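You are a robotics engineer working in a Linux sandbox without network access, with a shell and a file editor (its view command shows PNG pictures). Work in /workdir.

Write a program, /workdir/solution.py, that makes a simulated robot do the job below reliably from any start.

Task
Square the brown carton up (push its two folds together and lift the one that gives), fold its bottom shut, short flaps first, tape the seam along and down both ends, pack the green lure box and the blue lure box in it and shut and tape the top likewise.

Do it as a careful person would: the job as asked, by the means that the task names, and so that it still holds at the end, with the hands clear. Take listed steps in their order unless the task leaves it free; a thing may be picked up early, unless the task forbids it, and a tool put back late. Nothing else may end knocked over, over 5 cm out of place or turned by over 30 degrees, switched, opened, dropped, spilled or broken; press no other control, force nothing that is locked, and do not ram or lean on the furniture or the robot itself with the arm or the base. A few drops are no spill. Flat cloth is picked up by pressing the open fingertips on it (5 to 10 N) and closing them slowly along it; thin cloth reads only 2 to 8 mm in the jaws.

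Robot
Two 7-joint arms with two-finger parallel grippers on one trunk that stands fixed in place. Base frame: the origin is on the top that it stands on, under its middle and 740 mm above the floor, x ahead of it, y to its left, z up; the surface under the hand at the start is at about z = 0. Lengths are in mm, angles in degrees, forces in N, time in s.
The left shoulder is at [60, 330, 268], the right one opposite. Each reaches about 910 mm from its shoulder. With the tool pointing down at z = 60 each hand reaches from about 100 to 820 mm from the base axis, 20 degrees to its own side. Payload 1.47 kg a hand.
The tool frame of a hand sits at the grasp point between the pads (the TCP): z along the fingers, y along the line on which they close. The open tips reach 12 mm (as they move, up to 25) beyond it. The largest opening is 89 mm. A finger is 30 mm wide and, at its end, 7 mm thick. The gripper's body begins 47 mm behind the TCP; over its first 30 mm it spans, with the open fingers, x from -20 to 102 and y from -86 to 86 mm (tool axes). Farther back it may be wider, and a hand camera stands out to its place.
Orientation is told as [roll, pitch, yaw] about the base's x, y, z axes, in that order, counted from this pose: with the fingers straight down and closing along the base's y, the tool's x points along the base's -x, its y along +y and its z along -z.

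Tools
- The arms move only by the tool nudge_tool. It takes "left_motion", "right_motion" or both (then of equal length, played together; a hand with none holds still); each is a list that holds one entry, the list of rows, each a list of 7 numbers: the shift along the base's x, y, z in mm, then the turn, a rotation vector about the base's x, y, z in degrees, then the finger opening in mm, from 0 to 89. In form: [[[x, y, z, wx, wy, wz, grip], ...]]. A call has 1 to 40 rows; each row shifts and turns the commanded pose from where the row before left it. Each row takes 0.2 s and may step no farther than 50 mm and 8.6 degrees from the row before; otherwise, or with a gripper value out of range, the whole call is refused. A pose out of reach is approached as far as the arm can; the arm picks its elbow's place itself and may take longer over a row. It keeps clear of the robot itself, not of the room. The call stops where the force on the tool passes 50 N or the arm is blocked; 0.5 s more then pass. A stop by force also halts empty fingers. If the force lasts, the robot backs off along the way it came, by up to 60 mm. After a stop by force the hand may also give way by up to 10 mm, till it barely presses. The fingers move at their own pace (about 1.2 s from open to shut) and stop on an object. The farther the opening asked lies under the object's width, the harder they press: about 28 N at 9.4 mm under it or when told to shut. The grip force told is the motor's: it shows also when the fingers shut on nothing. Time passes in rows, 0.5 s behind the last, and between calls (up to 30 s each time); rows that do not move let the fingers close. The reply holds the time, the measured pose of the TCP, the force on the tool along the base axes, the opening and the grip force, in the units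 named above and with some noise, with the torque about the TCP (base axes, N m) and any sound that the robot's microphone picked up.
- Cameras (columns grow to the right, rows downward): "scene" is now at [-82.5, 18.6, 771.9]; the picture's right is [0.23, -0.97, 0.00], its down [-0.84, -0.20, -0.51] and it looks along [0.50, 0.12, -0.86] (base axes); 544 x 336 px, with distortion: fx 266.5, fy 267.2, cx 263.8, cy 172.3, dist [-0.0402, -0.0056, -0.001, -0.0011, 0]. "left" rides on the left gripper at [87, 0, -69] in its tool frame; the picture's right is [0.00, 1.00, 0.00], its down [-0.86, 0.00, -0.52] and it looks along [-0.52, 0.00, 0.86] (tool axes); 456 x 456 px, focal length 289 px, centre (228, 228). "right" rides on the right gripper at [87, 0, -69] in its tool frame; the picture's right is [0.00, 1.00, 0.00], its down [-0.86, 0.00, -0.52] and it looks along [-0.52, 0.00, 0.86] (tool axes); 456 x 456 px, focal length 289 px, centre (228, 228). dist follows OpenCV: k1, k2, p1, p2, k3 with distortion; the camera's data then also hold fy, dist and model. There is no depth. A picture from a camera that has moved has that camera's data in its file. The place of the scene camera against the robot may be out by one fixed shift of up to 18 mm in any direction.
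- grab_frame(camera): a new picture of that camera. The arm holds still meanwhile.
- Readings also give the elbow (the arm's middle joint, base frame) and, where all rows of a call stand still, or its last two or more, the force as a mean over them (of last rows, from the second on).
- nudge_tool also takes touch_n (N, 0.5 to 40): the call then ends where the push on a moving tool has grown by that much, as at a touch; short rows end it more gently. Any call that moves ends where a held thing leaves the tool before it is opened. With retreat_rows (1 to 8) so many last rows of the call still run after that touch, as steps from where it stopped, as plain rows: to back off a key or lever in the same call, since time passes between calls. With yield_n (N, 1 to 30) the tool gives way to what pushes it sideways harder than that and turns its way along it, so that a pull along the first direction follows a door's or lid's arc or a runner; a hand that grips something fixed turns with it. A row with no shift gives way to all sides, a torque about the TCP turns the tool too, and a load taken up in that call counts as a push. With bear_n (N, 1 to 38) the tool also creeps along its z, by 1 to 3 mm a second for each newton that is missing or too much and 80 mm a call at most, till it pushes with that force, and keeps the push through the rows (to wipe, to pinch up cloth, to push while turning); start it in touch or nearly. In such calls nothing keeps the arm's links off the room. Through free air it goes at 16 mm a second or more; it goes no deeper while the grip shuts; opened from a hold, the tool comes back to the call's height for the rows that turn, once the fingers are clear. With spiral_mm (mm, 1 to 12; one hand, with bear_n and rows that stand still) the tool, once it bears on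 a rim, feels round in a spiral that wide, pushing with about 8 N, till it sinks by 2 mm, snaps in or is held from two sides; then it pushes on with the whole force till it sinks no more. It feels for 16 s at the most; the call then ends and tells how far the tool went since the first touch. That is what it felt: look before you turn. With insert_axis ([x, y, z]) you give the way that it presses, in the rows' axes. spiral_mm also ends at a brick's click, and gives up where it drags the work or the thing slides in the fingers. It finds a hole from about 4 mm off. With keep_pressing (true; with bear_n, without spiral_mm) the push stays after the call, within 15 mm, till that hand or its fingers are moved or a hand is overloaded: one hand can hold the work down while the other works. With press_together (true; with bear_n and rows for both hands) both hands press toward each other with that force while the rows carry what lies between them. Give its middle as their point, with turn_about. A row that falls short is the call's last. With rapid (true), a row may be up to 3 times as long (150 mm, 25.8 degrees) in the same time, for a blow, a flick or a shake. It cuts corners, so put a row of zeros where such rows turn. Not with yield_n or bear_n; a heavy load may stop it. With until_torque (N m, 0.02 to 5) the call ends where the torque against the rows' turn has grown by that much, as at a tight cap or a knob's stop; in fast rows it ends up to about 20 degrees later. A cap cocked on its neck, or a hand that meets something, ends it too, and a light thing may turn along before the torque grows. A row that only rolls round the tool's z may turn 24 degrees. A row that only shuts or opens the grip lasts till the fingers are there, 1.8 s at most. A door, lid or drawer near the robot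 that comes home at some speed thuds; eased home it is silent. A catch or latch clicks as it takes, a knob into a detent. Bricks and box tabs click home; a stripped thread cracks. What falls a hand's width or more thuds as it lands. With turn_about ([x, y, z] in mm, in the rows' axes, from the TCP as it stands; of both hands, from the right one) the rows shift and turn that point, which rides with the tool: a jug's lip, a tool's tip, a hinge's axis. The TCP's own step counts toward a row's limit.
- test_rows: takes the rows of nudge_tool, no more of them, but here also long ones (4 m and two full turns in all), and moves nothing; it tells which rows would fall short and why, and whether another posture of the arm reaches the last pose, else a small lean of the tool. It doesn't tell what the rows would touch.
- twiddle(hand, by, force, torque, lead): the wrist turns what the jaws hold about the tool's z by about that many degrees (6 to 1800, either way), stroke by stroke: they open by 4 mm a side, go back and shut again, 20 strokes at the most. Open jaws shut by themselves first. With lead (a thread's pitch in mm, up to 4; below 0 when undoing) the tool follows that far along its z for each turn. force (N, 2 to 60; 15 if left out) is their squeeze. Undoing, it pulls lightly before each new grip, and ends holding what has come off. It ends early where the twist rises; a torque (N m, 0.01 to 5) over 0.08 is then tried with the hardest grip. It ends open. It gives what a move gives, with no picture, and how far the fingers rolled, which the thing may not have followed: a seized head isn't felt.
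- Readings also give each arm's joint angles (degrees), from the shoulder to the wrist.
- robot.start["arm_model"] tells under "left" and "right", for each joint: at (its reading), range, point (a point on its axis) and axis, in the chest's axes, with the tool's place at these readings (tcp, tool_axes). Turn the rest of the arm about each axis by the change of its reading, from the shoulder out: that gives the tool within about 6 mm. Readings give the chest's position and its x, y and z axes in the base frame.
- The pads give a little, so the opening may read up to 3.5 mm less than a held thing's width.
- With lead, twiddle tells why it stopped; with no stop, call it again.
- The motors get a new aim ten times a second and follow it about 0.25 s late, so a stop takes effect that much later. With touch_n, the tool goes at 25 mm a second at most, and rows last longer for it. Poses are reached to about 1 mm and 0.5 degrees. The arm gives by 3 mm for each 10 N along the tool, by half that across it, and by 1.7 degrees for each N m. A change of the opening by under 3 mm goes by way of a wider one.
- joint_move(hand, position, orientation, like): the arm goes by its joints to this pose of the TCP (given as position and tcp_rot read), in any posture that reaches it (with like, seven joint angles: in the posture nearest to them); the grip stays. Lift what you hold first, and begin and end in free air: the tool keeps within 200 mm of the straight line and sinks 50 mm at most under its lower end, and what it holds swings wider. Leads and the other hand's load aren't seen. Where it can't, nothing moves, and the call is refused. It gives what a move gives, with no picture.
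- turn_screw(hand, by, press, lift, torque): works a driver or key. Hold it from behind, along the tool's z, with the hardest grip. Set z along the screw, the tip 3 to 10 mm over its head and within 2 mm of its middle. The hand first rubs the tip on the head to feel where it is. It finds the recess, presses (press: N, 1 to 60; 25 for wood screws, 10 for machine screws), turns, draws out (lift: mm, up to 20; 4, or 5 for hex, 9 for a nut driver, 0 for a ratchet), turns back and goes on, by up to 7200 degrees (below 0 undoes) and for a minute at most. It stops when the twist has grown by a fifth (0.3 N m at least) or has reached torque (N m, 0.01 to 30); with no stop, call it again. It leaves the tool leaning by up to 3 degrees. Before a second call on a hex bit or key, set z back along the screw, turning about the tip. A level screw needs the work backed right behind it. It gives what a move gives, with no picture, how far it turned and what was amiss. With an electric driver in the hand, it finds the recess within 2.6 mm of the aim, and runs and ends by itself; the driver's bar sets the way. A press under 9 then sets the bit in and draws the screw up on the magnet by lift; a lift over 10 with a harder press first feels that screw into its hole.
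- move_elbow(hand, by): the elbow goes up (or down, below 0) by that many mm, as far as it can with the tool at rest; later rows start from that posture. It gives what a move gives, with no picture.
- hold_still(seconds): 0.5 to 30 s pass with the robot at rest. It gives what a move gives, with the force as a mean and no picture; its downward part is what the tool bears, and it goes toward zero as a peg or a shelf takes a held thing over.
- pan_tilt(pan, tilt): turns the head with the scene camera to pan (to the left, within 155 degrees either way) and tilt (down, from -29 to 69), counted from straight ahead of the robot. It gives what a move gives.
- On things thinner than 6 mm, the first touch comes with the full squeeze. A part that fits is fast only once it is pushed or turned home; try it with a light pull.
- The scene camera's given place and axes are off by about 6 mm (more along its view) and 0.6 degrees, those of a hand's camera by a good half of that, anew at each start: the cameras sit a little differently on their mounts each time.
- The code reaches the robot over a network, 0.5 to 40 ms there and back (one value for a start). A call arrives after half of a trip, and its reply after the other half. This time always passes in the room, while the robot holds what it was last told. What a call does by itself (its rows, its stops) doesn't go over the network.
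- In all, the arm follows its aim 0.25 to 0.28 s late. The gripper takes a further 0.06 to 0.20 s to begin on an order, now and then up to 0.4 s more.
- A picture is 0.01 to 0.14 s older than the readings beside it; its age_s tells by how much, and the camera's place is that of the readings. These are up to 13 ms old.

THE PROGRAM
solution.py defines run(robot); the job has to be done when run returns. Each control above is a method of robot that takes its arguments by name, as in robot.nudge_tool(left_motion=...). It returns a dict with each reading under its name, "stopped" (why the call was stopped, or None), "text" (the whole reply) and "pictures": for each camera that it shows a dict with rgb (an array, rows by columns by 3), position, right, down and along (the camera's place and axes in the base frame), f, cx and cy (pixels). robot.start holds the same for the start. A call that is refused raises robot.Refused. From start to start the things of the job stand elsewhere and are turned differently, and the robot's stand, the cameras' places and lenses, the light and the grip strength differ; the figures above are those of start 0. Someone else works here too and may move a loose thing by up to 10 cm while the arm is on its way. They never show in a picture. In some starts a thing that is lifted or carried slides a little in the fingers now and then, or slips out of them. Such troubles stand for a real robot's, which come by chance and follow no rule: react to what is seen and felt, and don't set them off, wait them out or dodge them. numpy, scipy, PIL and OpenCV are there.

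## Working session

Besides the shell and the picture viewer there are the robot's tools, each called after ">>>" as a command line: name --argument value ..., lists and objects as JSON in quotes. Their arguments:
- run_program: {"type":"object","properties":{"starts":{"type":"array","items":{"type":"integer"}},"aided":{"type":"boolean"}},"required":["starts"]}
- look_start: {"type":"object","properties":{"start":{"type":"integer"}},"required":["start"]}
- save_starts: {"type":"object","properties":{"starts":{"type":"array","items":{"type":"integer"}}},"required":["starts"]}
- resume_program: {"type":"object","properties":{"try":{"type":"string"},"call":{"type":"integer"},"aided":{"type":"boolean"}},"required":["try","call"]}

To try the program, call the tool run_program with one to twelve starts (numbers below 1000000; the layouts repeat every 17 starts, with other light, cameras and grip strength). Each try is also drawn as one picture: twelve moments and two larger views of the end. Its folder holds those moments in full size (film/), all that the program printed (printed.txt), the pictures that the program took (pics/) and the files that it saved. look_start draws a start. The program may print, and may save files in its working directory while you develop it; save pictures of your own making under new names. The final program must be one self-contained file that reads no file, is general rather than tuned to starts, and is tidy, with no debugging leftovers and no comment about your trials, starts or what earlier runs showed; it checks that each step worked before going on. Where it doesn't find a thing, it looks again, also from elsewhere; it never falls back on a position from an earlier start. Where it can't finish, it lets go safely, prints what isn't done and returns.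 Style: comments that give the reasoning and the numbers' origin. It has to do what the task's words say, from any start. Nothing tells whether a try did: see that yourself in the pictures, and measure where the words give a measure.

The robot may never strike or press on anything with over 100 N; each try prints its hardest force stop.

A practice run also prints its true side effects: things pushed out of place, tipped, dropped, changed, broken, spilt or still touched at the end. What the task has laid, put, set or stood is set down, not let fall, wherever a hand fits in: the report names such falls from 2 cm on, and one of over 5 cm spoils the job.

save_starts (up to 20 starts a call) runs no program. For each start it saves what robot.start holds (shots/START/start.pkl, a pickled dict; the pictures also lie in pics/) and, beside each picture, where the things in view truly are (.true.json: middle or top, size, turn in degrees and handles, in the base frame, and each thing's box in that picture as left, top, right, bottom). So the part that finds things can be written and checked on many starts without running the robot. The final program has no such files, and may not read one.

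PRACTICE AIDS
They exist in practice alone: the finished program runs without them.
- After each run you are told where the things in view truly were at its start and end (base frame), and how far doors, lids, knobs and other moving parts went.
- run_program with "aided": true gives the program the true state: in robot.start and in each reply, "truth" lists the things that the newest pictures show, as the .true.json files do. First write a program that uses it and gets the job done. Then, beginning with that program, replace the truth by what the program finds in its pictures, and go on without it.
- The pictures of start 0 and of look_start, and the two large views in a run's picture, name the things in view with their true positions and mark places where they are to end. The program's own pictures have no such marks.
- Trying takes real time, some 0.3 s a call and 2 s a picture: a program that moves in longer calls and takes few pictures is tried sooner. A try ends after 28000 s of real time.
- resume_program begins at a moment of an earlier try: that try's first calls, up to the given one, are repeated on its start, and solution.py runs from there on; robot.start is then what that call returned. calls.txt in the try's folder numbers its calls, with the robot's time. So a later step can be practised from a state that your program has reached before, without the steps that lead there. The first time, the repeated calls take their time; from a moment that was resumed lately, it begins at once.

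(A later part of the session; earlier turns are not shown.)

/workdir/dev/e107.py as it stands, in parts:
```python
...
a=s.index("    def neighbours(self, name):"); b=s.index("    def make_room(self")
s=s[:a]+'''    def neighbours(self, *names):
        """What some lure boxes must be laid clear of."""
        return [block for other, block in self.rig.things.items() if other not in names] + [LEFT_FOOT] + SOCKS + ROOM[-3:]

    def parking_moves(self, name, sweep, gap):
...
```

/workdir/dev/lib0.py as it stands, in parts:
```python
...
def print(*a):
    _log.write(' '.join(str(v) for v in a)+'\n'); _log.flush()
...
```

>>> run_program --starts '[202,203,204,205,206,207,208,209,210,211,212,213]'

```text
start 202: the program ran to its end; ended at 845 s after 479 calls; force stops 0; side effects: none; picture: runs/112_start202/film.png
truly, at the start (base frame, mm): green lure box middle [254.0, 130.0, 16.0], turned 178.0 degrees; brown carton inside top [122.0, -149.0, 79.0], turned -98.0 degrees; blue lure box middle [240.0, 268.0, 16.0], turned 136.0 degrees; carton leaflet middle [610.0, -163.0, 133.0], turned -94.0 degrees; yellow wiping cloth middle [581.0, 176.0, 22.0]; brown carton front top flap middle [239.0, -167.0, 2.0], turned to 0.0 degrees (shut 90.0, open 0.0); brown carton left top flap middle [240.0, -131.0, 8.0], turned to 0.0 degrees (shut 90.0, open 0.0); brown carton back top flap middle [217.0, -315.0, 11.0], turned to 0.0 degrees (shut 90.0, open 0.0); red sock middle [437.0, 363.0, 22.0]; washing basket middle [622.0, 264.0, 25.0], turned -90.0 degrees; blue wiping cloth middle [623.0, 319.0, 21.0]; brown carton left wall middle [164.0, -120.0, 8.0], turned to 2.0 degrees (shut 90.0, open 0.0); brown carton back wall middle [136.0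, -303.0, 11.0], turned to 178.0 degrees (shut 90.0, open 0.0); brown carton left bottom flap middle [87.0, -109.0, 8.0], turned to 0.0 degrees (shut 90.0, open 0.0); brown carton front bottom flap middle [78.0, -143.0, 2.0], turned to 0.0 degrees (shut 90.0, open 0.0); red tape gun middle [189.0, -530.0, 29.0], turned 20.0 degrees
truly, at the end (base frame, mm): brown carton middle [381.0, -32.0, 45.0], turned -89.0 degrees; red tape gun middle [189.0, -532.0, 29.0], turned 19.0 degrees; red sock middle [437.0, 363.0, 22.0]; red sock middle [421.0, -670.0, 24.0]; teal t-shirt middle [626.0, -579.0, 39.0]; shirt basket middle [622.0, -576.0, 35.0], turned -90.0 degrees
truly, parts that move: brown carton front top flap turns from 90 (shut) to 0 (open) degrees: 0 at the start, -2 to 90.3 on the way, 90 at the end; brown carton left top flap turns from 90 (shut) to 0 (open) degrees: 0 at the start, 0 to 95.8 on the way, 89.7 at the end; brown carton back top flap turns from 90 (shut) to 0 (open) degrees: 0 at the start, 0 to 90.3 on the way, 90 at the end; brown carton left wall turns from 90 (shut) to 0 (open) degrees: 2 at the start, 2 to 131.3 on the way, 89.6 at the end; brown carton back wall turns from 90 (shut) to 0 (open) degrees: 178 at the start, 48.7 to 178 on the way, 90.4 at the end; brown carton left bottom flap turns from 90 (shut) to 0 (open) degrees: 0 at the start, -6 to 145.9 on the way, 89.7 at the end; brown carton front bottom flap turns from 90 (shut) to 0 (open) degrees: 0 at the start, 0 to 90.3 on the way, 90 at the end; brown carton back bottom flap turns from 90 (shut) to 0 (open) degrees: 0 at the start, -1.3 to 90.3 on the way, 90 at the end
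The carton is packed and taped.

start 203: the program ran to its end; ended at 790 s after 443 calls; force stops 0; side effects: none; picture: runs/112_start203/film.png
truly, at the start (base frame, mm): green lure box middle [129.0, 113.0, 16.0], turned -36.0 degrees; brown carton inside top [117.0, -91.0, 79.0], turned -107.0 degrees; blue lure box middle [299.0, 316.0, 16.0], turned -98.0 degrees; carton leaflet middle [556.0, -166.0, 133.0], turned -92.0 degrees; brown carton left top flap middle [237.0, -92.0, 8.0], turned to 0.0 degrees (shut 90.0, open 0.0); brown carton front top flap middle [230.0, -126.0, 2.0], turned to 0.0 degrees (shut 90.0, open 0.0); red sock middle [437.0, 363.0, 22.0]; brown carton back top flap middle [186.0, -269.0, 11.0], turned to 0.0 degrees (shut 90.0, open 0.0); brown carton left wall middle [163.0, -69.0, 8.0], turned to 2.0 degrees (shut 90.0, open 0.0); yellow wiping cloth middle [581.0, 176.0, 22.0]; blue wiping cloth middle [623.0, 319.0, 21.0]; washing basket middle [622.0, 264.0, 25.0], turned -90.0 degrees; brown carton back wall middle [108.0, -245.0, 11.0], turned to 178.0 degrees (shut 90.0, open 0.0); brown carton left bottom flap middle [89.0, -46.0, 8.0], turned to 0.0 degrees (shut 90.0, open 0.0); brown carton front bottom flap middle [75.0, -78.0, 2.0], turned to 0.0 degrees (shut 90.0, open 0.0)
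truly, at the end (base frame, mm): brown carton middle [379.0, -32.0, 45.0], turned -90.0 degrees; red tape gun middle [189.0, -507.0, 29.0], turned 12.0 degrees; red sock middle [437.0, 363.0, 22.0]; red sock middle [421.0, -670.0, 24.0]; teal t-shirt middle [626.0, -579.0, 39.0]; shirt basket middle [622.0, -576.0, 35.0], turned -90.0 degrees
truly, parts that move: brown carton left top flap turns from 90 (shut) to 0 (open) degrees: 0 at the start, 0 to 96.5 on the way, 89.7 at the end; brown carton front top flap turns from 90 (shut) to 0 (open) degrees: 0 at the start, -1.4 to 90.3 on the way, 90 at the end; brown carton back top flap turns from 90 (shut) to 0 (open) degrees: 0 at the start, 0 to 90.3 on the way, 90 at the end; brown carton left wall turns from 90 (shut) to 0 (open) degrees: 2 at the start, 2 to 131.3 on the way, 89 at the end; brown carton back wall turns from 90 (shut) to 0 (open) degrees: 178 at the start, 48.7 to 178 on the way, 91 at the end; brown carton left bottom flap turns from 90 (shut) to 0 (open) degrees: 0 at the start, -5.9 to 146.7 on the way, 89.7 at the end; brown carton front bottom flap turns from 90 (shut) to 0 (open) degrees: 0 at the start, 0 to 90.3 on the way, 90 at the end; brown carton right top flap turns from 90 (shut) to 0 (open) degrees: -0 at the start, -0 to 93.6 on the way, 89.7 at the end
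The carton is packed and taped.

start 204: the program ran to its end; ended at 830 s after 471 calls; force stops 0; side effects: none; picture: runs/112_start204/film.png
truly, at the start (base frame, mm): green lure box middle [296.0, 145.0, 16.0], turned 12.0 degrees; brown carton inside top [203.0, -73.0, 79.0], turned -3.0 degrees; blue lure box middle [223.0, 287.0, 16.0], turned 149.0 degrees; red sock middle [437.0, 363.0, 22.0]; carton leaflet middle [585.0, -163.0, 133.0], turned -86.0 degrees; yellow wiping cloth middle [581.0, 176.0, 22.0]; brown carton back top flap middle [358.0, 38.0, 11.0], turned to 0.0 degrees (shut 90.0, open 0.0); brown carton back bottom flap middle [350.0, -125.0, 11.0], turned to 0.0 degrees (shut 90.0, open 0.0); blue wiping cloth middle [624.0, 318.0, 21.0]; washing basket middle [622.0, 264.0, 25.0], turned -90.0 degrees; red tape gun middle [189.0, -512.0, 29.0], turned 12.0 degrees; brown carton front top flap middle [209.0, 45.0, 2.0], turned to 0.0 degrees (shut 90.0, open 0.0); teal t-shirt middle [626.0, -580.0, 39.0]; brown carton back wall middle [354.0, -43.0, 11.0], turned to 178.0 degrees (shut 90.0, open 0.0); brown carton left top flap middle [173.0, 43.0, 8.0], turned to 0.0 degrees (shut 90.0, open 0.0); shirt basket middle [622.0, -576.0, 35.0], turned -90.0 degrees
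truly, at the end (base frame, mm): brown carton middle [375.0, -30.0, 45.0], turned -90.0 degrees; red tape gun middle [189.0, -511.0, 29.0], turned 13.0 degrees; red sock middle [437.0, 363.0, 22.0]; red sock middle [420.0, -670.0, 24.0]; teal t-shirt middle [626.0, -580.0, 39.0]; shirt basket middle [622.0, -576.0, 35.0], turned -90.0 degrees
truly, parts that move: brown carton back top flap turns from 90 (shut) to 0 (open) degrees: 0 at the start, -0.5 to 90.3 on the way, 90 at the end; brown carton back bottom flap turns from 90 (shut) to 0 (open) degrees: 0 at the start, 0 to 90.3 on the way, 90 at the end; brown carton front top flap turns from 90 (shut) to 0 (open) degrees: 0 at the start, -2.4 to 90.3 on the way, 90 at the end; brown carton back wall turns from 90 (shut) to 0 (open) degrees: 178 at the start, 49.8 to 178 on the way, 90.3 at the end; brown carton left top flap turns from 90 (shut) to 0 (open) degrees: 0 at the start, 0 to 96 on the way, 89.7 at the end; brown carton front bottom flap turns from 90 (shut) to 0 (open) degrees: 0 at the start, 0 to 90.3 on the way, 90 at the end; brown carton left bottom flap turns from 90 (shut) to 0 (open) degrees: 0 at the start, -6 to 147.9 on the way, 89.7 at the end; brown carton left wall turns from 90 (shut) to 0 (open) degrees: 2 at the start, 2 to 130.2 on the way, 89.7 at the end
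The carton is packed and taped.

start 205: the program ran to its end; ended at 831 s after 463 calls; force stops 0; side effects: none; picture: runs/112_start205/film.png
truly, at the start (base frame, mm): green lure box middle [79.0, 181.0, 16.0], turned 120.0 degrees; brown carton inside top [190.0, -74.0, 79.0], turned -63.0 degrees; blue lure box middle [270.0, 210.0, 16.0], turned -160.0 degrees; carton leaflet middle [570.0, -135.0, 133.0], turned -88.0 degrees; teal t-shirt middle [626.0, -580.0, 39.0]; red sock middle [437.0, 363.0, 22.0]; shirt basket middle [622.0, -576.0, 35.0], turned -90.0 degrees; yellow wiping cloth middle [581.0, 176.0, 22.0]; blue wiping cloth middle [624.0, 318.0, 21.0]; washing basket middle [622.0, 264.0, 25.0], turned -90.0 degrees; brown carton back top flap middle [364.0, -153.0, 11.0], turned to 0.0 degrees (shut 90.0, open 0.0); brown carton left top flap middle [276.0, 10.0, 8.0], turned to 0.0 degrees (shut 90.0, open 0.0); brown carton front top flap middle [295.0, -19.0, 2.0], turned to 0.0 degrees (shut 90.0, open 0.0); brown carton back wall middle [292.0, -190.0, 11.0], turned to 178.0 degrees (shut 90.0, open 0.0)
truly, at the end (base frame, mm): brown carton middle [382.0, -28.0, 45.0], turned -91.0 degrees; red tape gun middle [215.0, -525.0, 29.0], turned 13.0 degrees; red sock middle [437.0, 363.0, 22.0]; red sock middle [420.0, -670.0, 24.0]; teal t-shirt middle [626.0, -580.0, 39.0]; shirt basket middle [622.0, -576.0, 35.0], turned -90.0 degrees
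truly, parts that move: brown carton back top flap turns from 90 (shut) to 0 (open) degrees: 0 at the start, -0.6 to 90.3 on the way, 89.9 at the end; brown carton left top flap turns from 90 (shut) to 0 (open) degrees: 0 at the start, 0 to 96.8 on the way, 89.7 at the end; brown carton front top flap turns from 90 (shut) to 0 (open) degrees: 0 at the start, -1.6 to 90.3 on the way, 90 at the end; brown carton back wall turns from 90 (shut) to 0 (open) degrees: 178 at the start, 49.3 to 178 on the way, 90.3 at the end; brown carton back bottom flap turns from 90 (shut) to 0 (open) degrees: 0 at the start, -1.3 to 90.3 on the way, 90 at the end; brown carton front bottom flap turns from 90 (shut) to 0 (open) degrees: 0 at the start, 0 to 90.3 on the way, 90 at the end; brown carton left bottom flap turns from 90 (shut) to 0 (open) degrees: 0 at the start, -5.8 to 146.3 on the way, 89.7 at the end; brown carton left wall turns from 90 (shut) to 0 (open) degrees: 2 at the start, 2 to 130.6 on the way, 89.7 at the end
The carton is packed and taped.

start 206: the program ran to its end; ended at 802 s after 445 calls; force stops 0; side effects: none; picture: runs/112_start206/film.png
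truly, at the start (base frame, mm): green lure box middle [273.0, 93.0, 16.0], turned -157.0 degrees; brown carton inside top [87.0, -77.0, 79.0], turned -90.0 degrees; blue lure box middle [276.0, 251.0, 16.0], turned -31.0 degrees; carton leaflet middle [620.0, -151.0, 133.0], turned -90.0 degrees; red sock middle [437.0, 363.0, 22.0]; brown carton back top flap middle [206.0, -227.0, 11.0], turned to 0.0 degrees (shut 90.0, open 0.0); brown carton front top flap middle [206.0, -77.0, 2.0], turned to 0.0 degrees (shut 90.0, open 0.0); brown carton left top flap middle [202.0, -42.0, 8.0], turned to 0.0 degrees (shut 90.0, open 0.0); yellow wiping cloth middle [581.0, 176.0, 22.0]; blue wiping cloth middle [624.0, 318.0, 21.0]; washing basket middle [622.0, 264.0, 25.0], turned -90.0 degrees; brown carton back wall middle [124.0, -227.0, 11.0], turned to 178.0 degrees (shut 90.0, open 0.0); brown carton left wall middle [124.0, -42.0, 8.0], turned to 2.0 degrees (shut 90.0, open 0.0)
truly, at the end (base frame, mm): brown carton middle [370.0, -26.0, 45.0], turned -90.0 degrees; red tape gun middle [179.0, -500.0, 29.0], turned 9.0 degrees; red sock middle [437.0, 363.0, 22.0]; red sock middle [420.0, -670.0, 24.0]; teal t-shirt middle [626.0, -580.0, 39.0]; shirt basket middle [622.0, -576.0, 35.0], turned -90.0 degrees
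truly, parts that move: brown carton back top flap turns from 90 (shut) to 0 (open) degrees: 0 at the start, 0 to 90.3 on the way, 90 at the end; brown carton front top flap turns from 90 (shut) to 0 (open) degrees: 0 at the start, -2.2 to 90.3 on the way, 90 at the end; brown carton left top flap turns from 90 (shut) to 0 (open) degrees: 0 at the start, 0 to 96.8 on the way, 89.7 at the end; brown carton back wall turns from 90 (shut) to 0 (open) degrees: 178 at the start, 50.9 to 178 on the way, 91.2 at the end; brown carton left wall turns from 90 (shut) to 0 (open) degrees: 2 at the start, 2 to 129.1 on the way, 88.8 at the end; brown carton right top flap turns from 90 (shut) to 0 (open) degrees: -0 at the start, -0 to 94.6 on the way, 89.7 at the end; brown carton left bottom flap turns from 90 (shut) to 0 (open) degrees: 0 at the start, -6 to 147 on the way, 89.7 at the end; brown carton front bottom flap turns from 90 (shut) to 0 (open) degrees: 0 at the start, 0 to 90.3 on the way, 90 at the end
The carton is packed and taped.

start 207: the program ran to its end; ended at 872 s after 490 calls; force stops 0; side effects: none; picture: runs/112_start207/film.png
truly, at the start (base frame, mm): green lure box middle [201.0, 44.0, 16.0], turned -157.0 degrees; brown carton inside top [87.0, -140.0, 79.0], turned -102.0 degrees; blue lure box middle [188.0, 212.0, 16.0], turned 109.0 degrees; yellow wiping cloth middle [581.0, 126.0, 22.0]; carton leaflet middle [550.0, -220.0, 133.0], turned -93.0 degrees; washing basket middle [622.0, 214.0, 25.0], turned -90.0 degrees; red sock middle [437.0, 313.0, 22.0]; blue wiping cloth middle [623.0, 269.0, 21.0]; brown carton back top flap middle [172.0, -312.0, 11.0], turned to 0.0 degrees (shut 90.0, open 0.0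); brown carton front top flap middle [203.0, -165.0, 2.0], turned to 0.0 degrees (shut 90.0, open 0.0); brown carton left top flap middle [206.0, -130.0, 8.0], turned to 0.0 degrees (shut 90.0, open 0.0); red tape gun middle [239.0, -555.0, 29.0], turned 17.0 degrees; brown carton back wall middle [92.0, -295.0, 11.0], turned to 178.0 degrees (shut 90.0, open 0.0); brown carton left wall middle [130.0, -114.0, 8.0], turned to 2.0 degrees (shut 90.0, open 0.0)
truly, at the end (base frame, mm): brown carton middle [381.0, -31.0, 45.0], turned -88.0 degrees; red tape gun middle [237.0, -550.0, 29.0], turned 17.0 degrees; red sock middle [437.0, 313.0, 22.0]; red sock middle [421.0, -720.0, 24.0]; carton leaflet middle [550.0, -220.0, 133.0], turned -93.0 degrees; teal t-shirt middle [626.0, -629.0, 39.0]; brown carton right wall middle [307.0, -145.0, 45.0], turned to 89.7 degrees (shut 90.0, open 0.0)
truly, parts that move: brown carton back top flap turns from 90 (shut) to 0 (open) degrees: 0 at the start, 0 to 90.3 on the way, 90.1 at the end; brown carton front top flap turns from 90 (shut) to 0 (open) degrees: 0 at the start, -2.4 to 90.3 on the way, 90 at the end; brown carton left top flap turns from 90 (shut) to 0 (open) degrees: 0 at the start, 0 to 95.8 on the way, 89.7 at the end; brown carton back wall turns from 90 (shut) to 0 (open) degrees: 178 at the start, 48.3 to 178 on the way, 90.3 at the end; brown carton left wall turns from 90 (shut) to 0 (open) degrees: 2 at the start, 2 to 131.7 on the way, 89.7 at the end; brown carton left bottom flap turns from 90 (shut) to 0 (open) degrees: 0 at the start, -5.8 to 146.7 on the way, 89.7 at the end; brown carton front bottom flap turns from 90 (shut) to 0 (open) degrees: 0 at the start, 0 to 90.3 on the way,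 90 at the end; brown carton back bottom flap turns from 90 (shut) to 0 (open) degrees: 0 at the start, -1.3 to 90.3 on the way, 90 at the end
The carton is packed and taped.

start 208: the program ran to its end; ended at 815 s after 449 calls; force stops 0; side effects: none; picture: runs/112_start208/film.png
truly, at the start (base frame, mm): green lure box middle [215.0, 125.0, 16.0], turned -12.0 degrees; brown carton inside top [177.0, -76.0, 79.0], turned -80.0 degrees; blue lure box middle [106.0, 224.0, 16.0], turned 7.0 degrees; red sock middle [437.0, 363.0, 22.0]; blue wiping cloth middle [624.0, 318.0, 21.0]; yellow wiping cloth middle [581.0, 176.0, 22.0]; carton leaflet middle [551.0, -158.0, 133.0], turned -83.0 degrees; washing basket middle [622.0, 264.0, 25.0], turned -90.0 degrees; brown carton back top flap middle [319.0, -203.0, 11.0], turned to 0.0 degrees (shut 90.0, open 0.0); brown carton front top flap middle [294.0, -56.0, 2.0], turned to 0.0 degrees (shut 90.0, open 0.0); brown carton left top flap middle [284.0, -22.0, 8.0], turned to 0.0 degrees (shut 90.0, open 0.0); brown carton back wall middle [239.0, -217.0, 11.0], turned to 178.0 degrees (shut 90.0, open 0.0); brown carton left wall middle [208.0, -35.0, 8.0], turned to 2.0 degrees (shut 90.0, open 0.0); brown carton back bottom flap middle [159.0, -231.0, 11.0], turned to 0.0 degrees (shut 90.0, open 0.0); brown carton left bottom flap middle [131.0, -48.0, 8.0], turned to 0.0 degrees (shut 90.0, open 0.0); brown carton front bottom flap middle [133.0, -83.0, 2.0], turned to 0.0 degrees (shut 90.0, open 0.0)
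truly, at the end (base frame, mm): brown carton middle [377.0, -25.0, 45.0], turned -89.0 degrees; red tape gun middle [225.0, -503.0, 29.0], turned 15.0 degrees; red sock middle [437.0, 363.0, 22.0]; red sock middle [420.0, -670.0, 24.0]; teal t-shirt middle [626.0, -580.0, 39.0]; shirt basket middle [622.0, -576.0, 35.0], turned -90.0 degrees
truly, parts that move: brown carton back top flap turns from 90 (shut) to 0 (open) degrees: 0 at the start, -0.1 to 90.3 on the way, 90 at the end; brown carton front top flap turns from 90 (shut) to 0 (open) degrees: 0 at the start, -1.2 to 90.3 on the way, 90 at the end; brown carton left top flap turns from 90 (shut) to 0 (open) degrees: 0 at the start, 0 to 95.7 on the way, 89.7 at the end; brown carton back wall turns from 90 (shut) to 0 (open) degrees: 178 at the start, 50.4 to 178 on the way, 91.6 at the end; brown carton left wall turns from 90 (shut) to 0 (open) degrees: 2 at the start, 2 to 129.6 on the way, 88.4 at the end; brown carton back bottom flap turns from 90 (shut) to 0 (open) degrees: 0 at the start, 0 to 90.3 on the way, 90 at the end; brown carton left bottom flap turns from 90 (shut) to 0 (open) degrees: 0 at the start, -5.7 to 145.3 on the way, 89.7 at the end; brown carton front bottom flap turns from 90 (shut) to 0 (open) degrees: 0 at the start, 0 to 90.3 on the way, 90 at the end
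The carton is packed and taped.

start 209: the program ran to its end; ended at 798 s after 436 calls; force stops 0; side effects: none; picture: runs/112_start209/film.png
truly, at the start (base frame, mm): green lure box middle [280.0, 98.0, 16.0], turned 86.0 degrees; brown carton inside top [87.0, -77.0, 79.0], turned -90.0 degrees; blue lure box middle [240.0, 286.0, 16.0], turned -128.0 degrees; carton leaflet middle [620.0, -151.0, 133.0], turned -90.0 degrees; red sock middle [437.0, 363.0, 22.0]; blue wiping cloth middle [623.0, 319.0, 21.0]; yellow wiping cloth middle [581.0, 176.0, 22.0]; washing basket middle [622.0, 264.0, 25.0], turned -90.0 degrees; brown carton front top flap middle [206.0, -77.0, 2.0], turned to 0.0 degrees (shut 90.0, open 0.0); brown carton left top flap middle [202.0, -42.0, 8.0], turned to 0.0 degrees (shut 90.0, open 0.0); brown carton back top flap middle [206.0, -227.0, 11.0], turned to 0.0 degrees (shut 90.0, open 0.0)
truly, at the end (base frame, mm): brown carton middle [379.0, -29.0, 45.0], turned -90.0 degrees; red sock middle [437.0, 363.0, 22.0]; red tape gun middle [174.0, -491.0, 29.0], turned 9.0 degrees; red sock middle [421.0, -670.0, 24.0]; teal t-shirt middle [626.0, -579.0, 39.0]; shirt basket middle [622.0, -576.0, 35.0], turned -90.0 degrees
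truly, parts that move: brown carton front top flap turns from 90 (shut) to 0 (open) degrees: 0 at the start, -1.9 to 90.3 on the way, 90 at the end; brown carton left top flap turns from 90 (shut) to 0 (open) degrees: 0 at the start, 0 to 95.4 on the way, 89.7 at the end; brown carton back top flap turns from 90 (shut) to 0 (open) degrees: 0 at the start, -0.7 to 90.3 on the way, 90 at the end; brown carton back wall turns from 90 (shut) to 0 (open) degrees: 178 at the start, 48.1 to 178 on the way, 90.6 at the end; brown carton back bottom flap turns from 90 (shut) to 0 (open) degrees: 0 at the start, 0 to 90.3 on the way, 90 at the end; brown carton right top flap turns from 90 (shut) to 0 (open) degrees: -0 at the start, -0.2 to 93.4 on the way, 89.7 at the end; brown carton left wall turns from 90 (shut) to 0 (open) degrees: 2 at the start, 2 to 131.9 on the way, 89.4 at the end; brown carton left bottom flap turns from 90 (shut) to 0 (open) degrees: 0 at the start, -5.8 to 144.3 on the way, 89.7 at the end
The carton is packed and taped.

start 210: the program ran to its end; ended at 966 s after 565 calls; force stops 0; side effects: none; picture: runs/112_start210/film.png
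truly, at the start (base frame, mm): green lure box middle [229.0, 78.0, 16.0], turned -177.0 degrees; brown carton inside top [194.0, -87.0, 79.0], turned -88.0 degrees; blue lure box middle [218.0, 293.0, 16.0], turned -147.0 degrees; carton leaflet middle [576.0, -156.0, 133.0], turned -81.0 degrees; red sock middle [437.0, 363.0, 22.0]; yellow wiping cloth middle [581.0, 176.0, 22.0]; blue wiping cloth middle [623.0, 319.0, 21.0]; washing basket middle [622.0, 264.0, 25.0], turned -90.0 degrees; brown carton front top flap middle [312.0, -82.0, 2.0], turned to 0.0 degrees (shut 90.0, open 0.0); brown carton back top flap middle [318.0, -232.0, 11.0], turned to 0.0 degrees (shut 90.0, open 0.0); brown carton left top flap middle [307.0, -47.0, 8.0], turned to 0.0 degrees (shut 90.0, open 0.0); brown carton back wall middle [237.0, -235.0, 11.0], turned to 178.0 degrees (shut 90.0, open 0.0); brown carton left wall middle [229.0, -51.0, 8.0], turned to 2.0 degrees (shut 90.0, open 0.0); brown carton left bottom flap middle [152.0, -54.0, 8.0], turned to 0.0 degrees (shut 90.0, open 0.0); brown carton front bottom flap middle [149.0, -89.0, 2.0], turned to 0.0 degrees (shut 90.0, open 0.0); brown carton back bottom flap middle [156.0, -239.0, 11.0], turned to 0.0 degrees (shut 90.0, open 0.0)
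truly, at the end (base frame, mm): brown carton middle [375.0, -33.0, 45.0], turned -90.0 degrees; red tape gun middle [180.0, -492.0, 29.0], turned -13.0 degrees; red sock middle [437.0, 363.0, 22.0]; red sock middle [421.0, -670.0, 24.0]; teal t-shirt middle [626.0, -579.0, 39.0]; shirt basket middle [622.0, -576.0, 35.0], turned -90.0 degrees; brown carton right wall middle [299.0, -146.0, 45.0], turned to 89.6 degrees (shut 90.0, open 0.0)
truly, parts that move: brown carton front top flap turns from 90 (shut) to 0 (open) degrees: 0 at the start, -1.5 to 90.3 on the way, 90 at the end; brown carton back top flap turns from 90 (shut) to 0 (open) degrees: 0 at the start, 0 to 90.3 on the way, 90 at the end; brown carton left top flap turns from 90 (shut) to 0 (open) degrees: 0 at the start, 0 to 95.6 on the way, 89.7 at the end; brown carton back wall turns from 90 (shut) to 0 (open) degrees: 178 at the start, 49.1 to 178 on the way, 90.4 at the end; brown carton left wall turns from 90 (shut) to 0 (open) degrees: 2 at the start, 2 to 130.9 on the way, 89.6 at the end; brown carton left bottom flap turns from 90 (shut) to 0 (open) degrees: 0 at the start, -5.9 to 147.5 on the way, 89.7 at the end; brown carton front bottom flap turns from 90 (shut) to 0 (open) degrees: 0 at the start, 0 to 90.3 on the way, 90 at the end; brown carton back bottom flap turns from 90 (shut) to 0 (open) degrees: 0 at the start, -1.3 to 90.3 on the way, 90 at the end
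Could not pack the blue lure box: the blue lure box is not held by its middle.
Could not pack the blue lure box: the blue lure box is not where it was.
Could not pack the blue lure box: the blue lure box is not where it was.
Could not pack the blue lure box: the blue lure box is not where it was.
Could not pack the blue lure box: a pose is out of reach.
The carton is packed and taped.

start 211: the program ran to its end; ended at 784 s after 436 calls; force stops 0; side effects: none; picture: runs/112_start211/film.png
truly, at the start (base frame, mm): green lure box middle [192.0, 120.0, 16.0], turned 162.0 degrees; brown carton inside top [113.0, -149.0, 79.0], turned -72.0 degrees; blue lure box middle [249.0, 267.0, 16.0], turned 92.0 degrees; carton leaflet middle [596.0, -173.0, 133.0], turned -96.0 degrees; brown carton back top flap middle [272.0, -254.0, 11.0], turned to 0.0 degrees (shut 90.0, open 0.0); yellow wiping cloth middle [581.0, 176.0, 22.0]; red sock middle [437.0, 363.0, 22.0]; brown carton front top flap middle [225.0, -112.0, 2.0], turned to 0.0 degrees (shut 90.0, open 0.0); brown carton back wall middle [195.0, -280.0, 11.0], turned to 178.0 degrees (shut 90.0, open 0.0); brown carton left top flap middle [210.0, -80.0, 8.0], turned to 0.0 degrees (shut 90.0, open 0.0); washing basket middle [622.0, 264.0, 25.0], turned -90.0 degrees; blue wiping cloth middle [623.0, 319.0, 21.0]; brown carton left wall middle [137.0, -104.0, 8.0], turned to 2.0 degrees (shut 90.0, open 0.0); red tape gun middle [275.0, -505.0, 29.0], turned 17.0 degrees; brown carton back bottom flap middle [118.0, -305.0, 11.0], turned to 0.0 degrees (shut 90.0, open 0.0)
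truly, at the end (base frame, mm): brown carton middle [376.0, -29.0, 45.0], turned -90.0 degrees; red tape gun middle [280.0, -506.0, 29.0], turned 17.0 degrees; red sock middle [437.0, 363.0, 22.0]; red sock middle [421.0, -670.0, 24.0]; teal t-shirt middle [626.0, -579.0, 39.0]; shirt basket middle [622.0, -576.0, 35.0], turned -90.0 degrees
truly, parts that move: brown carton back top flap turns from 90 (shut) to 0 (open) degrees: 0 at the start, 0 to 90.3 on the way, 90 at the end; brown carton front top flap turns from 90 (shut) to 0 (open) degrees: 0 at the start, -1.1 to 90.3 on the way, 90 at the end; brown carton back wall turns from 90 (shut) to 0 (open) degrees: 178 at the start, 49.4 to 178 on the way, 90.9 at the end; brown carton left top flap turns from 90 (shut) to 0 (open) degrees: 0 at the start, 0 to 96.2 on the way, 89.7 at the end; brown carton left wall turns from 90 (shut) to 0 (open) degrees: 2 at the start, 2 to 130.6 on the way, 89.1 at the end; brown carton back bottom flap turns from 90 (shut) to 0 (open) degrees: 0 at the start, 0 to 90.3 on the way, 90 at the end; brown carton right top flap turns from 90 (shut) to 0 (open) degrees: -0 at the start, -0 to 93.8 on the way, 89.7 at the end; brown carton right wall turns from 90 (shut) to 0 (open) degrees: 2 at the start, 2 to 130.6 on the way, 89.1 at the end
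The carton is packed and taped.

start 212: the program ran to its end; ended at 830 s after 473 calls; force stops 0; side effects: none; picture: runs/112_start212/film.png
truly, at the start (base frame, mm): green lure box middle [312.0, 116.0, 16.0], turned -176.0 degrees; brown carton inside top [133.0, -132.0, 79.0], turned -69.0 degrees; blue lure box middle [295.0, 238.0, 16.0], turned -19.0 degrees; yellow wiping cloth middle [581.0, 176.0, 22.0]; red sock middle [437.0, 363.0, 22.0]; brown carton back top flap middle [296.0, -230.0, 11.0], turned to 0.0 degrees (shut 90.0, open 0.0); brown carton front top flap middle [244.0, -90.0, 2.0], turned to 0.0 degrees (shut 90.0, open 0.0); carton leaflet middle [617.0, -185.0, 133.0], turned -91.0 degrees; brown carton left top flap middle [228.0, -59.0, 8.0], turned to 0.0 degrees (shut 90.0, open 0.0); washing basket middle [622.0, 264.0, 25.0], turned -90.0 degrees; brown carton back wall middle [220.0, -259.0, 11.0], turned to 178.0 degrees (shut 90.0, open 0.0); blue wiping cloth middle [624.0, 318.0, 21.0]; brown carton left wall middle [155.0, -86.0, 8.0], turned to 2.0 degrees (shut 90.0, open 0.0); brown carton back bottom flap middle [144.0, -288.0, 11.0], turned to 0.0 degrees (shut 90.0, open 0.0); brown carton front bottom flap middle [91.0, -147.0, 2.0], turned to 0.0 degrees (shut 90.0, open 0.0); brown carton left bottom flap middle [83.0, -113.0, 8.0], turned to 0.0 degrees (shut 90.0, open 0.0)
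truly, at the end (base frame, mm): brown carton middle [380.0, -30.0, 45.0], turned -90.0 degrees; red tape gun middle [177.0, -489.0, 29.0], turned -9.0 degrees; red sock middle [437.0, 363.0, 22.0]; red sock middle [420.0, -670.0, 24.0]; teal t-shirt middle [626.0, -580.0, 39.0]; shirt basket middle [622.0, -576.0, 35.0], turned -90.0 degrees
truly, parts that move: brown carton back top flap turns from 90 (shut) to 0 (open) degrees: 0 at the start, 0 to 90.3 on the way, 90.1 at the end; brown carton front top flap turns from 90 (shut) to 0 (open) degrees: 0 at the start, -2.2 to 90.3 on the way, 90 at the end; brown carton left top flap turns from 90 (shut) to 0 (open) degrees: 0 at the start, 0 to 96.1 on the way, 89.8 at the end; brown carton back wall turns from 90 (shut) to 0 (open) degrees: 178 at the start, 49.9 to 178 on the way, 90.9 at the end; brown carton left wall turns from 90 (shut) to 0 (open) degrees: 2 at the start, 2 to 130.1 on the way, 89.1 at the end; brown carton back bottom flap turns from 90 (shut) to 0 (open) degrees: 0 at the start, 0 to 90.3 on the way, 90 at the end; brown carton front bottom flap turns from 90 (shut) to 0 (open) degrees: 0 at the start, 0 to 90.3 on the way, 90 at the end; brown carton left bottom flap turns from 90 (shut) to 0 (open) degrees: 0 at the start, -5.9 to 146.4 on the way, 89.7 at the end
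The carton is packed and taped.

start 213: the program ran to its end; ended at 843 s after 483 calls; force stops 0; side effects: none; picture: runs/112_start213/film.png
truly, at the start (base frame, mm): green lure box middle [262.0, 151.0, 16.0], turned 1.0 degrees; brown carton inside top [112.0, -154.0, 79.0], turned -100.0 degrees; blue lure box middle [255.0, 330.0, 16.0], turned -124.0 degrees; yellow wiping cloth middle [581.0, 176.0, 22.0]; red sock middle [437.0, 363.0, 22.0]; carton leaflet middle [574.0, -167.0, 133.0], turned -93.0 degrees; washing basket middle [622.0, 264.0, 25.0], turned -90.0 degrees; blue wiping cloth middle [623.0, 319.0, 21.0]; brown carton left top flap middle [231.0, -140.0, 8.0], turned to 0.0 degrees (shut 90.0, open 0.0); brown carton front top flap middle [228.0, -175.0, 2.0], turned to 0.0 degrees (shut 90.0, open 0.0); brown carton left wall middle [154.0, -126.0, 8.0], turned to 2.0 degrees (shut 90.0, open 0.0); brown carton back top flap middle [202.0, -323.0, 11.0], turned to 0.0 degrees (shut 90.0, open 0.0); brown carton left bottom flap middle [78.0, -112.0, 8.0], turned to 0.0 degrees (shut 90.0, open 0.0); brown carton back wall middle [122.0, -308.0, 11.0], turned to 178.0 degrees (shut 90.0, open 0.0); brown carton front bottom flap middle [68.0, -146.0, 2.0], turned to 0.0 degrees (shut 90.0, open 0.0)
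truly, at the end (base frame, mm): brown carton middle [381.0, -31.0, 45.0], turned -89.0 degrees; red tape gun middle [196.0, -519.0, 29.0], turned -6.0 degrees; red sock middle [437.0, 363.0, 22.0]; red sock middle [421.0, -670.0, 24.0]; teal t-shirt middle [626.0, -579.0, 39.0]; shirt basket middle [622.0, -576.0, 35.0], turned -90.0 degrees
truly, parts that move: brown carton left top flap turns from 90 (shut) to 0 (open) degrees: 0 at the start, 0 to 95.7 on the way, 89.7 at the end; brown carton front top flap turns from 90 (shut) to 0 (open) degrees: 0 at the start, -1.6 to 90.3 on the way, 90 at the end; brown carton left wall turns from 90 (shut) to 0 (open) degrees: 2 at the start, 2 to 129.8 on the way, 89.7 at the end; brown carton back top flap turns from 90 (shut) to 0 (open) degrees: 0 at the start, -0.8 to 90.3 on the way, 90 at the end; brown carton left bottom flap turns from 90 (shut) to 0 (open) degrees: 0 at the start, -6 to 148.2 on the way, 89.7 at the end; brown carton back wall turns from 90 (shut) to 0 (open) degrees: 178 at the start, 50.2 to 178 on the way, 90.3 at the end; brown carton front bottom flap turns from 90 (shut) to 0 (open) degrees: 0 at the start, 0 to 90.3 on the way, 90 at the end; brown carton back bottom flap turns from 90 (shut) to 0 (open) degrees: 0 at the start, -0.9 to 90.3 on the way, 90 at the end
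Could not slide the carton into place and set the head camera: the fingers landed on something beside the green lure box.
The carton is packed and taped.
```

```bash
cd /workdir; cp final_109.py solution.py; python3 - <<'EOF'
import cv2,glob,numpy as np
ims=[]
for d in sorted(glob.glob('runs/112_*')):
    for k in('b_left','b_right','t_left','t_right'):
        im=cv2.imread(f'{d}/end_{k}.png')
        if im is None: im=np.zeros((115,121,3),np.uint8)+1
        im=im.astype(float); im=np.clip(im*200/np.percentile(im[25:,:,2],95),0,255).astype(np.uint8)
        im=cv2.resize(im,None,fx=1.5,fy=1.5)
        for z in range(0,91,10): im[int((z+15)*1.5),:16 if z==50 else 6]=(255,255,0)
        cv2.putText(im,d[-3:]+' '+k,(20,12),0,.4,(0,255,255)); ims.append(im)
cv2.imwrite('v/a.png',np.vstack([np.hstack(ims[i:i+8]) for i in range(0,len(ims),8)]))
EOF
```

```text
(no output)
```

View /workdir/v/a.png

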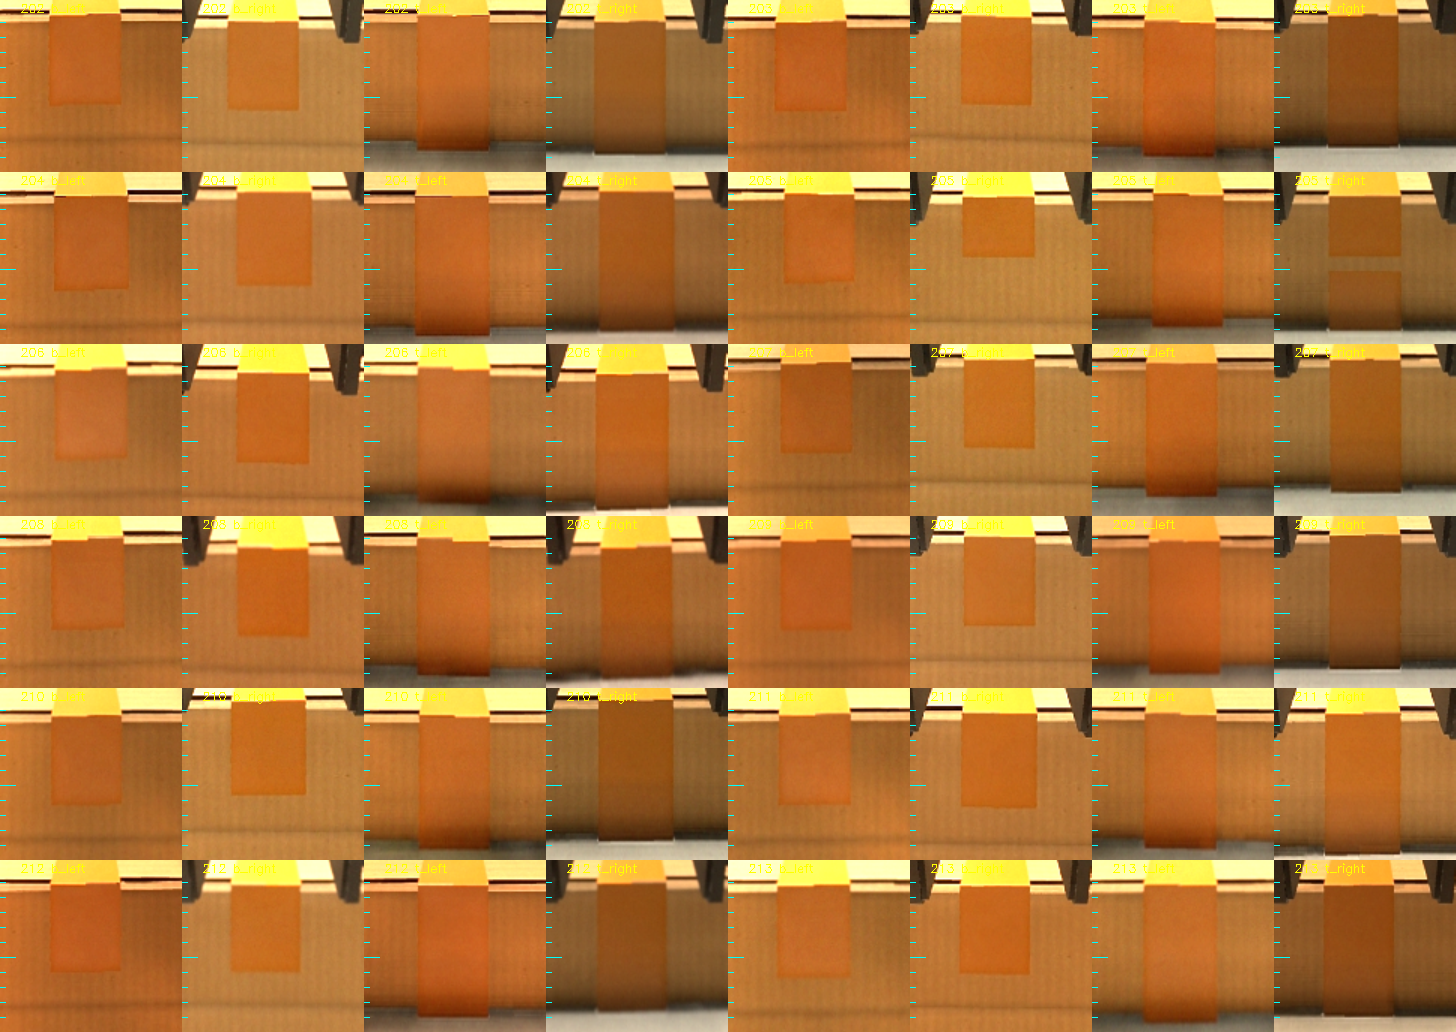

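```bash
cd /workdir; ls runs/112_start210/pics | grep png | awk -F_ '$1>325 && $1<450' | tr '\n' ' '; echo; sed -n 1270,1382p solution.py; sed -n 783,814p solution.py; sed -n 1026,1060p solution.py
```

```text
327_left.png 329_scene.png 330_scene.png 334_right.png 339_right.png 345_scene.png 346_scene.png 348_left.png 350_scene.png 354_right.png 360_scene.png 361_scene.png 363_left.png 365_scene.png 369_right.png 375_scene.png 376_scene.png 378_left.png 380_scene.png 384_right.png 390_scene.png 391_scene.png 393_left.png 395_scene.png 399_right.png 407_scene.png 408_scene.png 410_left.png 412_scene.png 416_right.png 429_scene.png 430_scene.png 432_left.png 434_scene.png 437_left.png 442_left.png 449_left.png 
    @staticmethod
    def on_lure(middle, camera, lean):
        """The pose that holds a lure box across its width, with the pads 18 mm down its sides.

        A hand that must lean away from something also holds the box farther toward that end."""
        return middle - camera * 2.2 * lean + Z * (20 + .1 * lean), upright(camera, -lean)

    def lure_way(self, place, camera, end, lean, height):
        grasp = self.on_lure(place, camera, lean)
        away = level(grasp[0] - self.rig.arm[LEFT].base)        # it rises slantwise, off the left shoulder
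        away *= max(215 / np.linalg.norm(away) - 1, 0) / 190
        return [shifted(grasp, (Z + away) * 120), grasp, shifted(grasp, (Z + away) * height), shifted(end, Z * height), end,
                shifted(end, Z * max(height, 110))]

    def plan_lure(self, name, goals, height, leans):
        """How best to take a lure box to one of some goals (middle, camera direction).

        Tells the merit, the hand, the camera's direction on taking it, the lean and the pose at the goal."""
        rig = self.rig
        middle, along = rig.things[name][0], rig.things[name][1][:, 0]
        others = [block for other, block in rig.things.items() if other != name]
        best = None
        for lean, hand, camera in itertools.product(leans, HANDS, (along, -along)):
            for goal in goals:
                way = self.lure_way(middle, camera, self.on_lure(*goal, lean), lean, height)
                jaws = way[1][0] + OPEN_JAWS[:, :3] @ way[1][1].T
                margin = min(rig.margin(hand, way[:2], [rig.things['carton']]), 30,
                             *(3 * (block_distance(jaws, block) - OPEN_JAWS[:, 3]).min() for block in others))
                if best is not None and margin - .3 * lean < best[0]:
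                    break
                margin = min(rig.margin(hand, way), margin)       # below 0, it outweighs all else
                merit = min(margin, 10 * margin) - .3 * lean - .03 * np.linalg.norm(turn_between(way[0][1], way[-1][1]))
                if best is None or merit > best[0]:
                    best = merit, hand, camera, lean, way[-2]
            if best[0] > 22:
                break
        return best

    def grasp_lure(self, name, plan, height):
        """Look again from just above a lure box and take hold of it. Tells the way on from there."""
        rig = self.rig
        _, hand, camera, lean, end = plan
        rig.set_grip(**{hand: 80})
        rig.travel(hand, self.lure_way(rig.things[name][0], camera, end, lean, height))
        seen = self.eyes.lure_below(hand, rig.things[name], (80, 40))
        way = seen and self.lure_way(seen[0], seen[1] * np.sign(seen[1] @ camera), end, lean, height)
        if not way or not rig.reaches(hand, way):
            raise Trouble(f'the {name} lure box is not where it was')
        rig.things[name] = lure_block(*seen)
        rig.go(hand, shifted(way[1], Z * 45))
        if rig.go(hand, way[1], step=5, touch_n=6):
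            raise Trouble(f'the fingers landed on something beside the {name} lure box')
        rig.set_grip(**{hand: 0})
        if abs(rig.width(hand) - LURE_ON_SIDE[1]) < 4:
            self.lay_flat(name, hand)
            raise Trouble(f'the {name} lure box had to be laid flat first')
        if abs(rig.width(hand) - LURE_BOX[1]) > 5:
            raise Trouble(f'the {name} lure box is not in the fingers')
        # If it has been moved along itself since the look, it would not go into the carton. Such a doubt
        # is settled if the next look finds it in the same place.
        if not (lean or np.linalg.norm(seen[0] - self.doubted) < 10 or self.eyes.lure_centred(hand)):
            self.doubted = seen[0]
            raise Trouble(f'the {name} lure box is not held by its middle')
        return way

    def lay_flat(self, name, hand):
        """The jaws have found a lure box on its side. One fingertip presses on its top, 8 mm from the
        edge, and rolls it past its balance at 33 degrees, toward where there is most room."""
        rig = self.rig
        raised, (middle, axes, _) = shifted(rig.pose[hand], Z * 50), rig.things[name]
        side = max((raised[1][:, 1], -raised[1][:, 1]), key=lambda side: min(
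            gap_between(lure_block(middle + side * 41, axes[:, 0]), block) for block in [BEYOND_BENCH, *self.neighbours(name)]))
        rig.set_grip(**{hand: 60})
        rig.go(hand, raised, shifted(raised, -side * 22), step=20)
        if not rig.shift(hand, -Z * 25, step=2, touch_n=4):
            raise Trouble(f'the finger did not meet the {name} lure box')
        spoke = Z * LURE_ON_SIDE[2] - side * 8
        rig.go(hand, *[shifted(rig.pose[hand], rot(np.cross(Z, side), angle) @ spoke - spoke - Z * 2) for angle in range(0, 46, 5)])

    def carry_lure(self, name, plan, height, opening):
        rig, hand = self.rig, plan[1]
        _, grasp, lifted, above, end, _ = self.grasp_lure(name, plan, height)

        def lower(pose):
            """Tells whether it got all the way down. A box that hangs aslant touches early, and is pressed level."""
            if not (rig.go(hand, shifted(pose, Z * 25), step=5, touch_n=8) or rig.go(hand, shifted(pose, -Z * 20), step=2.5, touch_n=3)):
                raise Trouble('the lure box found no ground')
            if 8 < rig.pose[hand][0][2] - pose[0][2] < 40:
                rig.go(hand, pose, step=2.5, touch_n=8)
            return rig.pose[hand][0][2] < pose[0][2] + 18      # it cannot have slid farther in the pads

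        def release(opening):
            self.put_back, rig.load[hand] = None, NO_LOAD
            rig.set_grip(**{hand: opening})
            rig.shift(hand, Z * max(height, 110), step=25)

        def put_back():
            if rig.holds(hand):     # it may hang askew by now, so it goes back higher than it came
                high = shifted(lifted, Z * 60)
                rig.go(hand, (level(rig.pose[hand][0], high[0][2]), rig.pose[hand][1]), high, lifted, step=30)
                lower(grasp)
                release(75)

        del rig.things[name]
        rig.load[hand], self.put_back = np.array([[x, 0, 20, 30] for x in (-60, 0, 60)]), put_back
        rig.go(hand, lifted, step=30)
        rig.go(hand, above, step=30)
        if not lower(end):
            raise Trouble('the lure box has landed on something')
        release(opening)
        return hand

    def neighbours(self, *names):
    def lure_near(self, place, yaws, reach, size=LURE_BOX):
        """Glare washes a lure box's colour out, so it is found by the straight edges of its top.

        reach is how far off the place it may lie, along and across itself. Tells the share of
        its rim that shows an edge, its middle and its direction."""
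        length, width = (size[:2] / 4).astype(int) * 2      # in cells of 2 mm
        u, v = np.meshgrid(*[2. * np.arange(-half, half + 1) for half in (vec(length, width) + reach) // 2])
        best = []
        for yaw in yaws:
            axes = gun_axes(heading(yaw))
            grid = place + Z * size[2] / 2 + u[..., None] * axes[:, 0] + v[..., None] * axes[:, 1]
            light, seen = self.sample(self.light, grid), self.sample(self.seen, grid)
            shares = []
            for way, window in ((0, (length - 4, 1)), (1, (1, width - 4))):
                # The label's edge lies 2 cells within the box's, and may stand in for it.
                slope = np.abs(np.gradient(cv2.blur(light, (9, 1) if way == 0 else (1, 9)), axis=way))
                edge = cv2.GaussianBlur(ramp(slope, .015, .09) * seen + .3 * (1 - seen), (0, 0), 1)
                edge, apart = cv2.blur(edge, window) + 1e-3, (width, length)[way] // 2
                shares.append(np.sqrt(np.roll(edge, apart, way) * np.roll(edge, -apart, way)))
            share = (.65 * shares[0] + .35 * shares[1])[width // 2:-width // 2, length // 2:-length // 2]
            row, column = np.unravel_index(share.argmax(), share.shape)
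            best.append((share.max(), level(grid[row + width // 2, column + length // 2], place[2]), axes[:, 0]))
        return max(best, key=lambda found: found[0])

    def find_lure(self, name):
        blob, area = self.largest(self.colour[name], LURE_BOX[2], 3)
        if area < 500:
            return 0, None, None
        seed = np.average(self.on_plane(LURE_BOX[2]).reshape(-1, 3), 0, blob.ravel())
        _, middle, along = self.lure_near(level(seed, LURE_BOX[2] / 2), range(0, 180, 5), (66, 20))
        return self.lure_near(middle, yaw_of(along) + np.arange(-4, 5), (8, 8))

    def lure(self, name):
        middle, along = self.seek(name, lambda view: view.find_lure(name), .55)
        self.rig.things[name] = lure_block(middle, along)
        return middle, along

    def lure_below(self, hand, block, reach):
        """A lure box's middle and direction, if a hand's camera sees it near where it is expected.
        Its label can pass for a box on its side, so that must fit clearly better."""
        view, yaws = self.picture(hand), yaw_of(block[1][:, 0]) + np.arange(-14, 15, 2)
        flat, on_side = (view.lure_near(block[0] + Z * (size - LURE_BOX) / 2, yaws, reach, size) for size in (LURE_BOX, LURE_ON_SIDE))
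        score, middle, along = on_side if on_side[0] > flat[0] + .15 else flat
        return (level(middle, block[0][2]), along) if score > .55 else None

    def lure_centred(self, hand):
        """Whether an upright hand holds a lure box within 15 mm of its middle. Then the box's end
        shows half its length away, as a step from its cold colour to the bench's warmer one."""
        view, (tcp, tool) = self.picture(hand, arms=False), self.rig.measured(hand)
        points = tcp + np.array([[(LURE_BOX[0] / 2 + x, y, 4) for y in range(-18, 19, 2)] for x in range(-16, 17)]) @ tool.T
        warmth = cv2.blur(view.sample(cv2.blur(view.tint[..., 0], (3, 3)), points), (3, 1))
        return ramp(warmth[3:] - warmth[:-3], .08, .2).mean(axis=1).max() > .5

    def holds_lure(self, carton, name):
        """Whether a lure box shows inside the open carton, to the head camera or from above."""
        inside = block_corners((carton.at(0, 0, carton.top / 2), carton.block()[1], vec(SHORT, LONG, carton.top) / 2 - 8))

        def shows(view):
            area = (view.paint([inside]) * view.colour[name] * view.seen).sum()
            return area * np.linalg.norm(view.position - carton.middle) ** 2 / view.focal.prod() > 500

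        if shows(self.picture()):
            return True
        view = self.from_above(LEFT, carton.at(0, 0, 400))
        self.rig.rest(LEFT)
        return shows(view)
```

```bash
cd /workdir; python3 - <<'EOF'
import cv2,glob,numpy as np
fs=[f for f in sorted(glob.glob('runs/112_start210/pics/*.png')) if 330<int(f.split('/')[-1][:3])<440]
ims=[]
for f in fs:
    im=cv2.imread(f)
    if 'scene' in f: im=im[80:336,60:316]
    im=cv2.resize(im,(200,200)); im=np.clip(im*(200/np.percentile(im,97)),0,255).astype(np.uint8)
    cv2.putText(im,f.split('/')[-1][:-4],(3,12),0,.45,(0,255,255)); ims.append(im)
while len(ims)%8: ims.append(np.zeros_like(ims[0]))
cv2.imwrite('v/a.png',np.vstack([np.hstack(ims[i:i+8]) for i in range(0,len(ims),8)]))
print(len(fs))
EOF
```

```text
32
```

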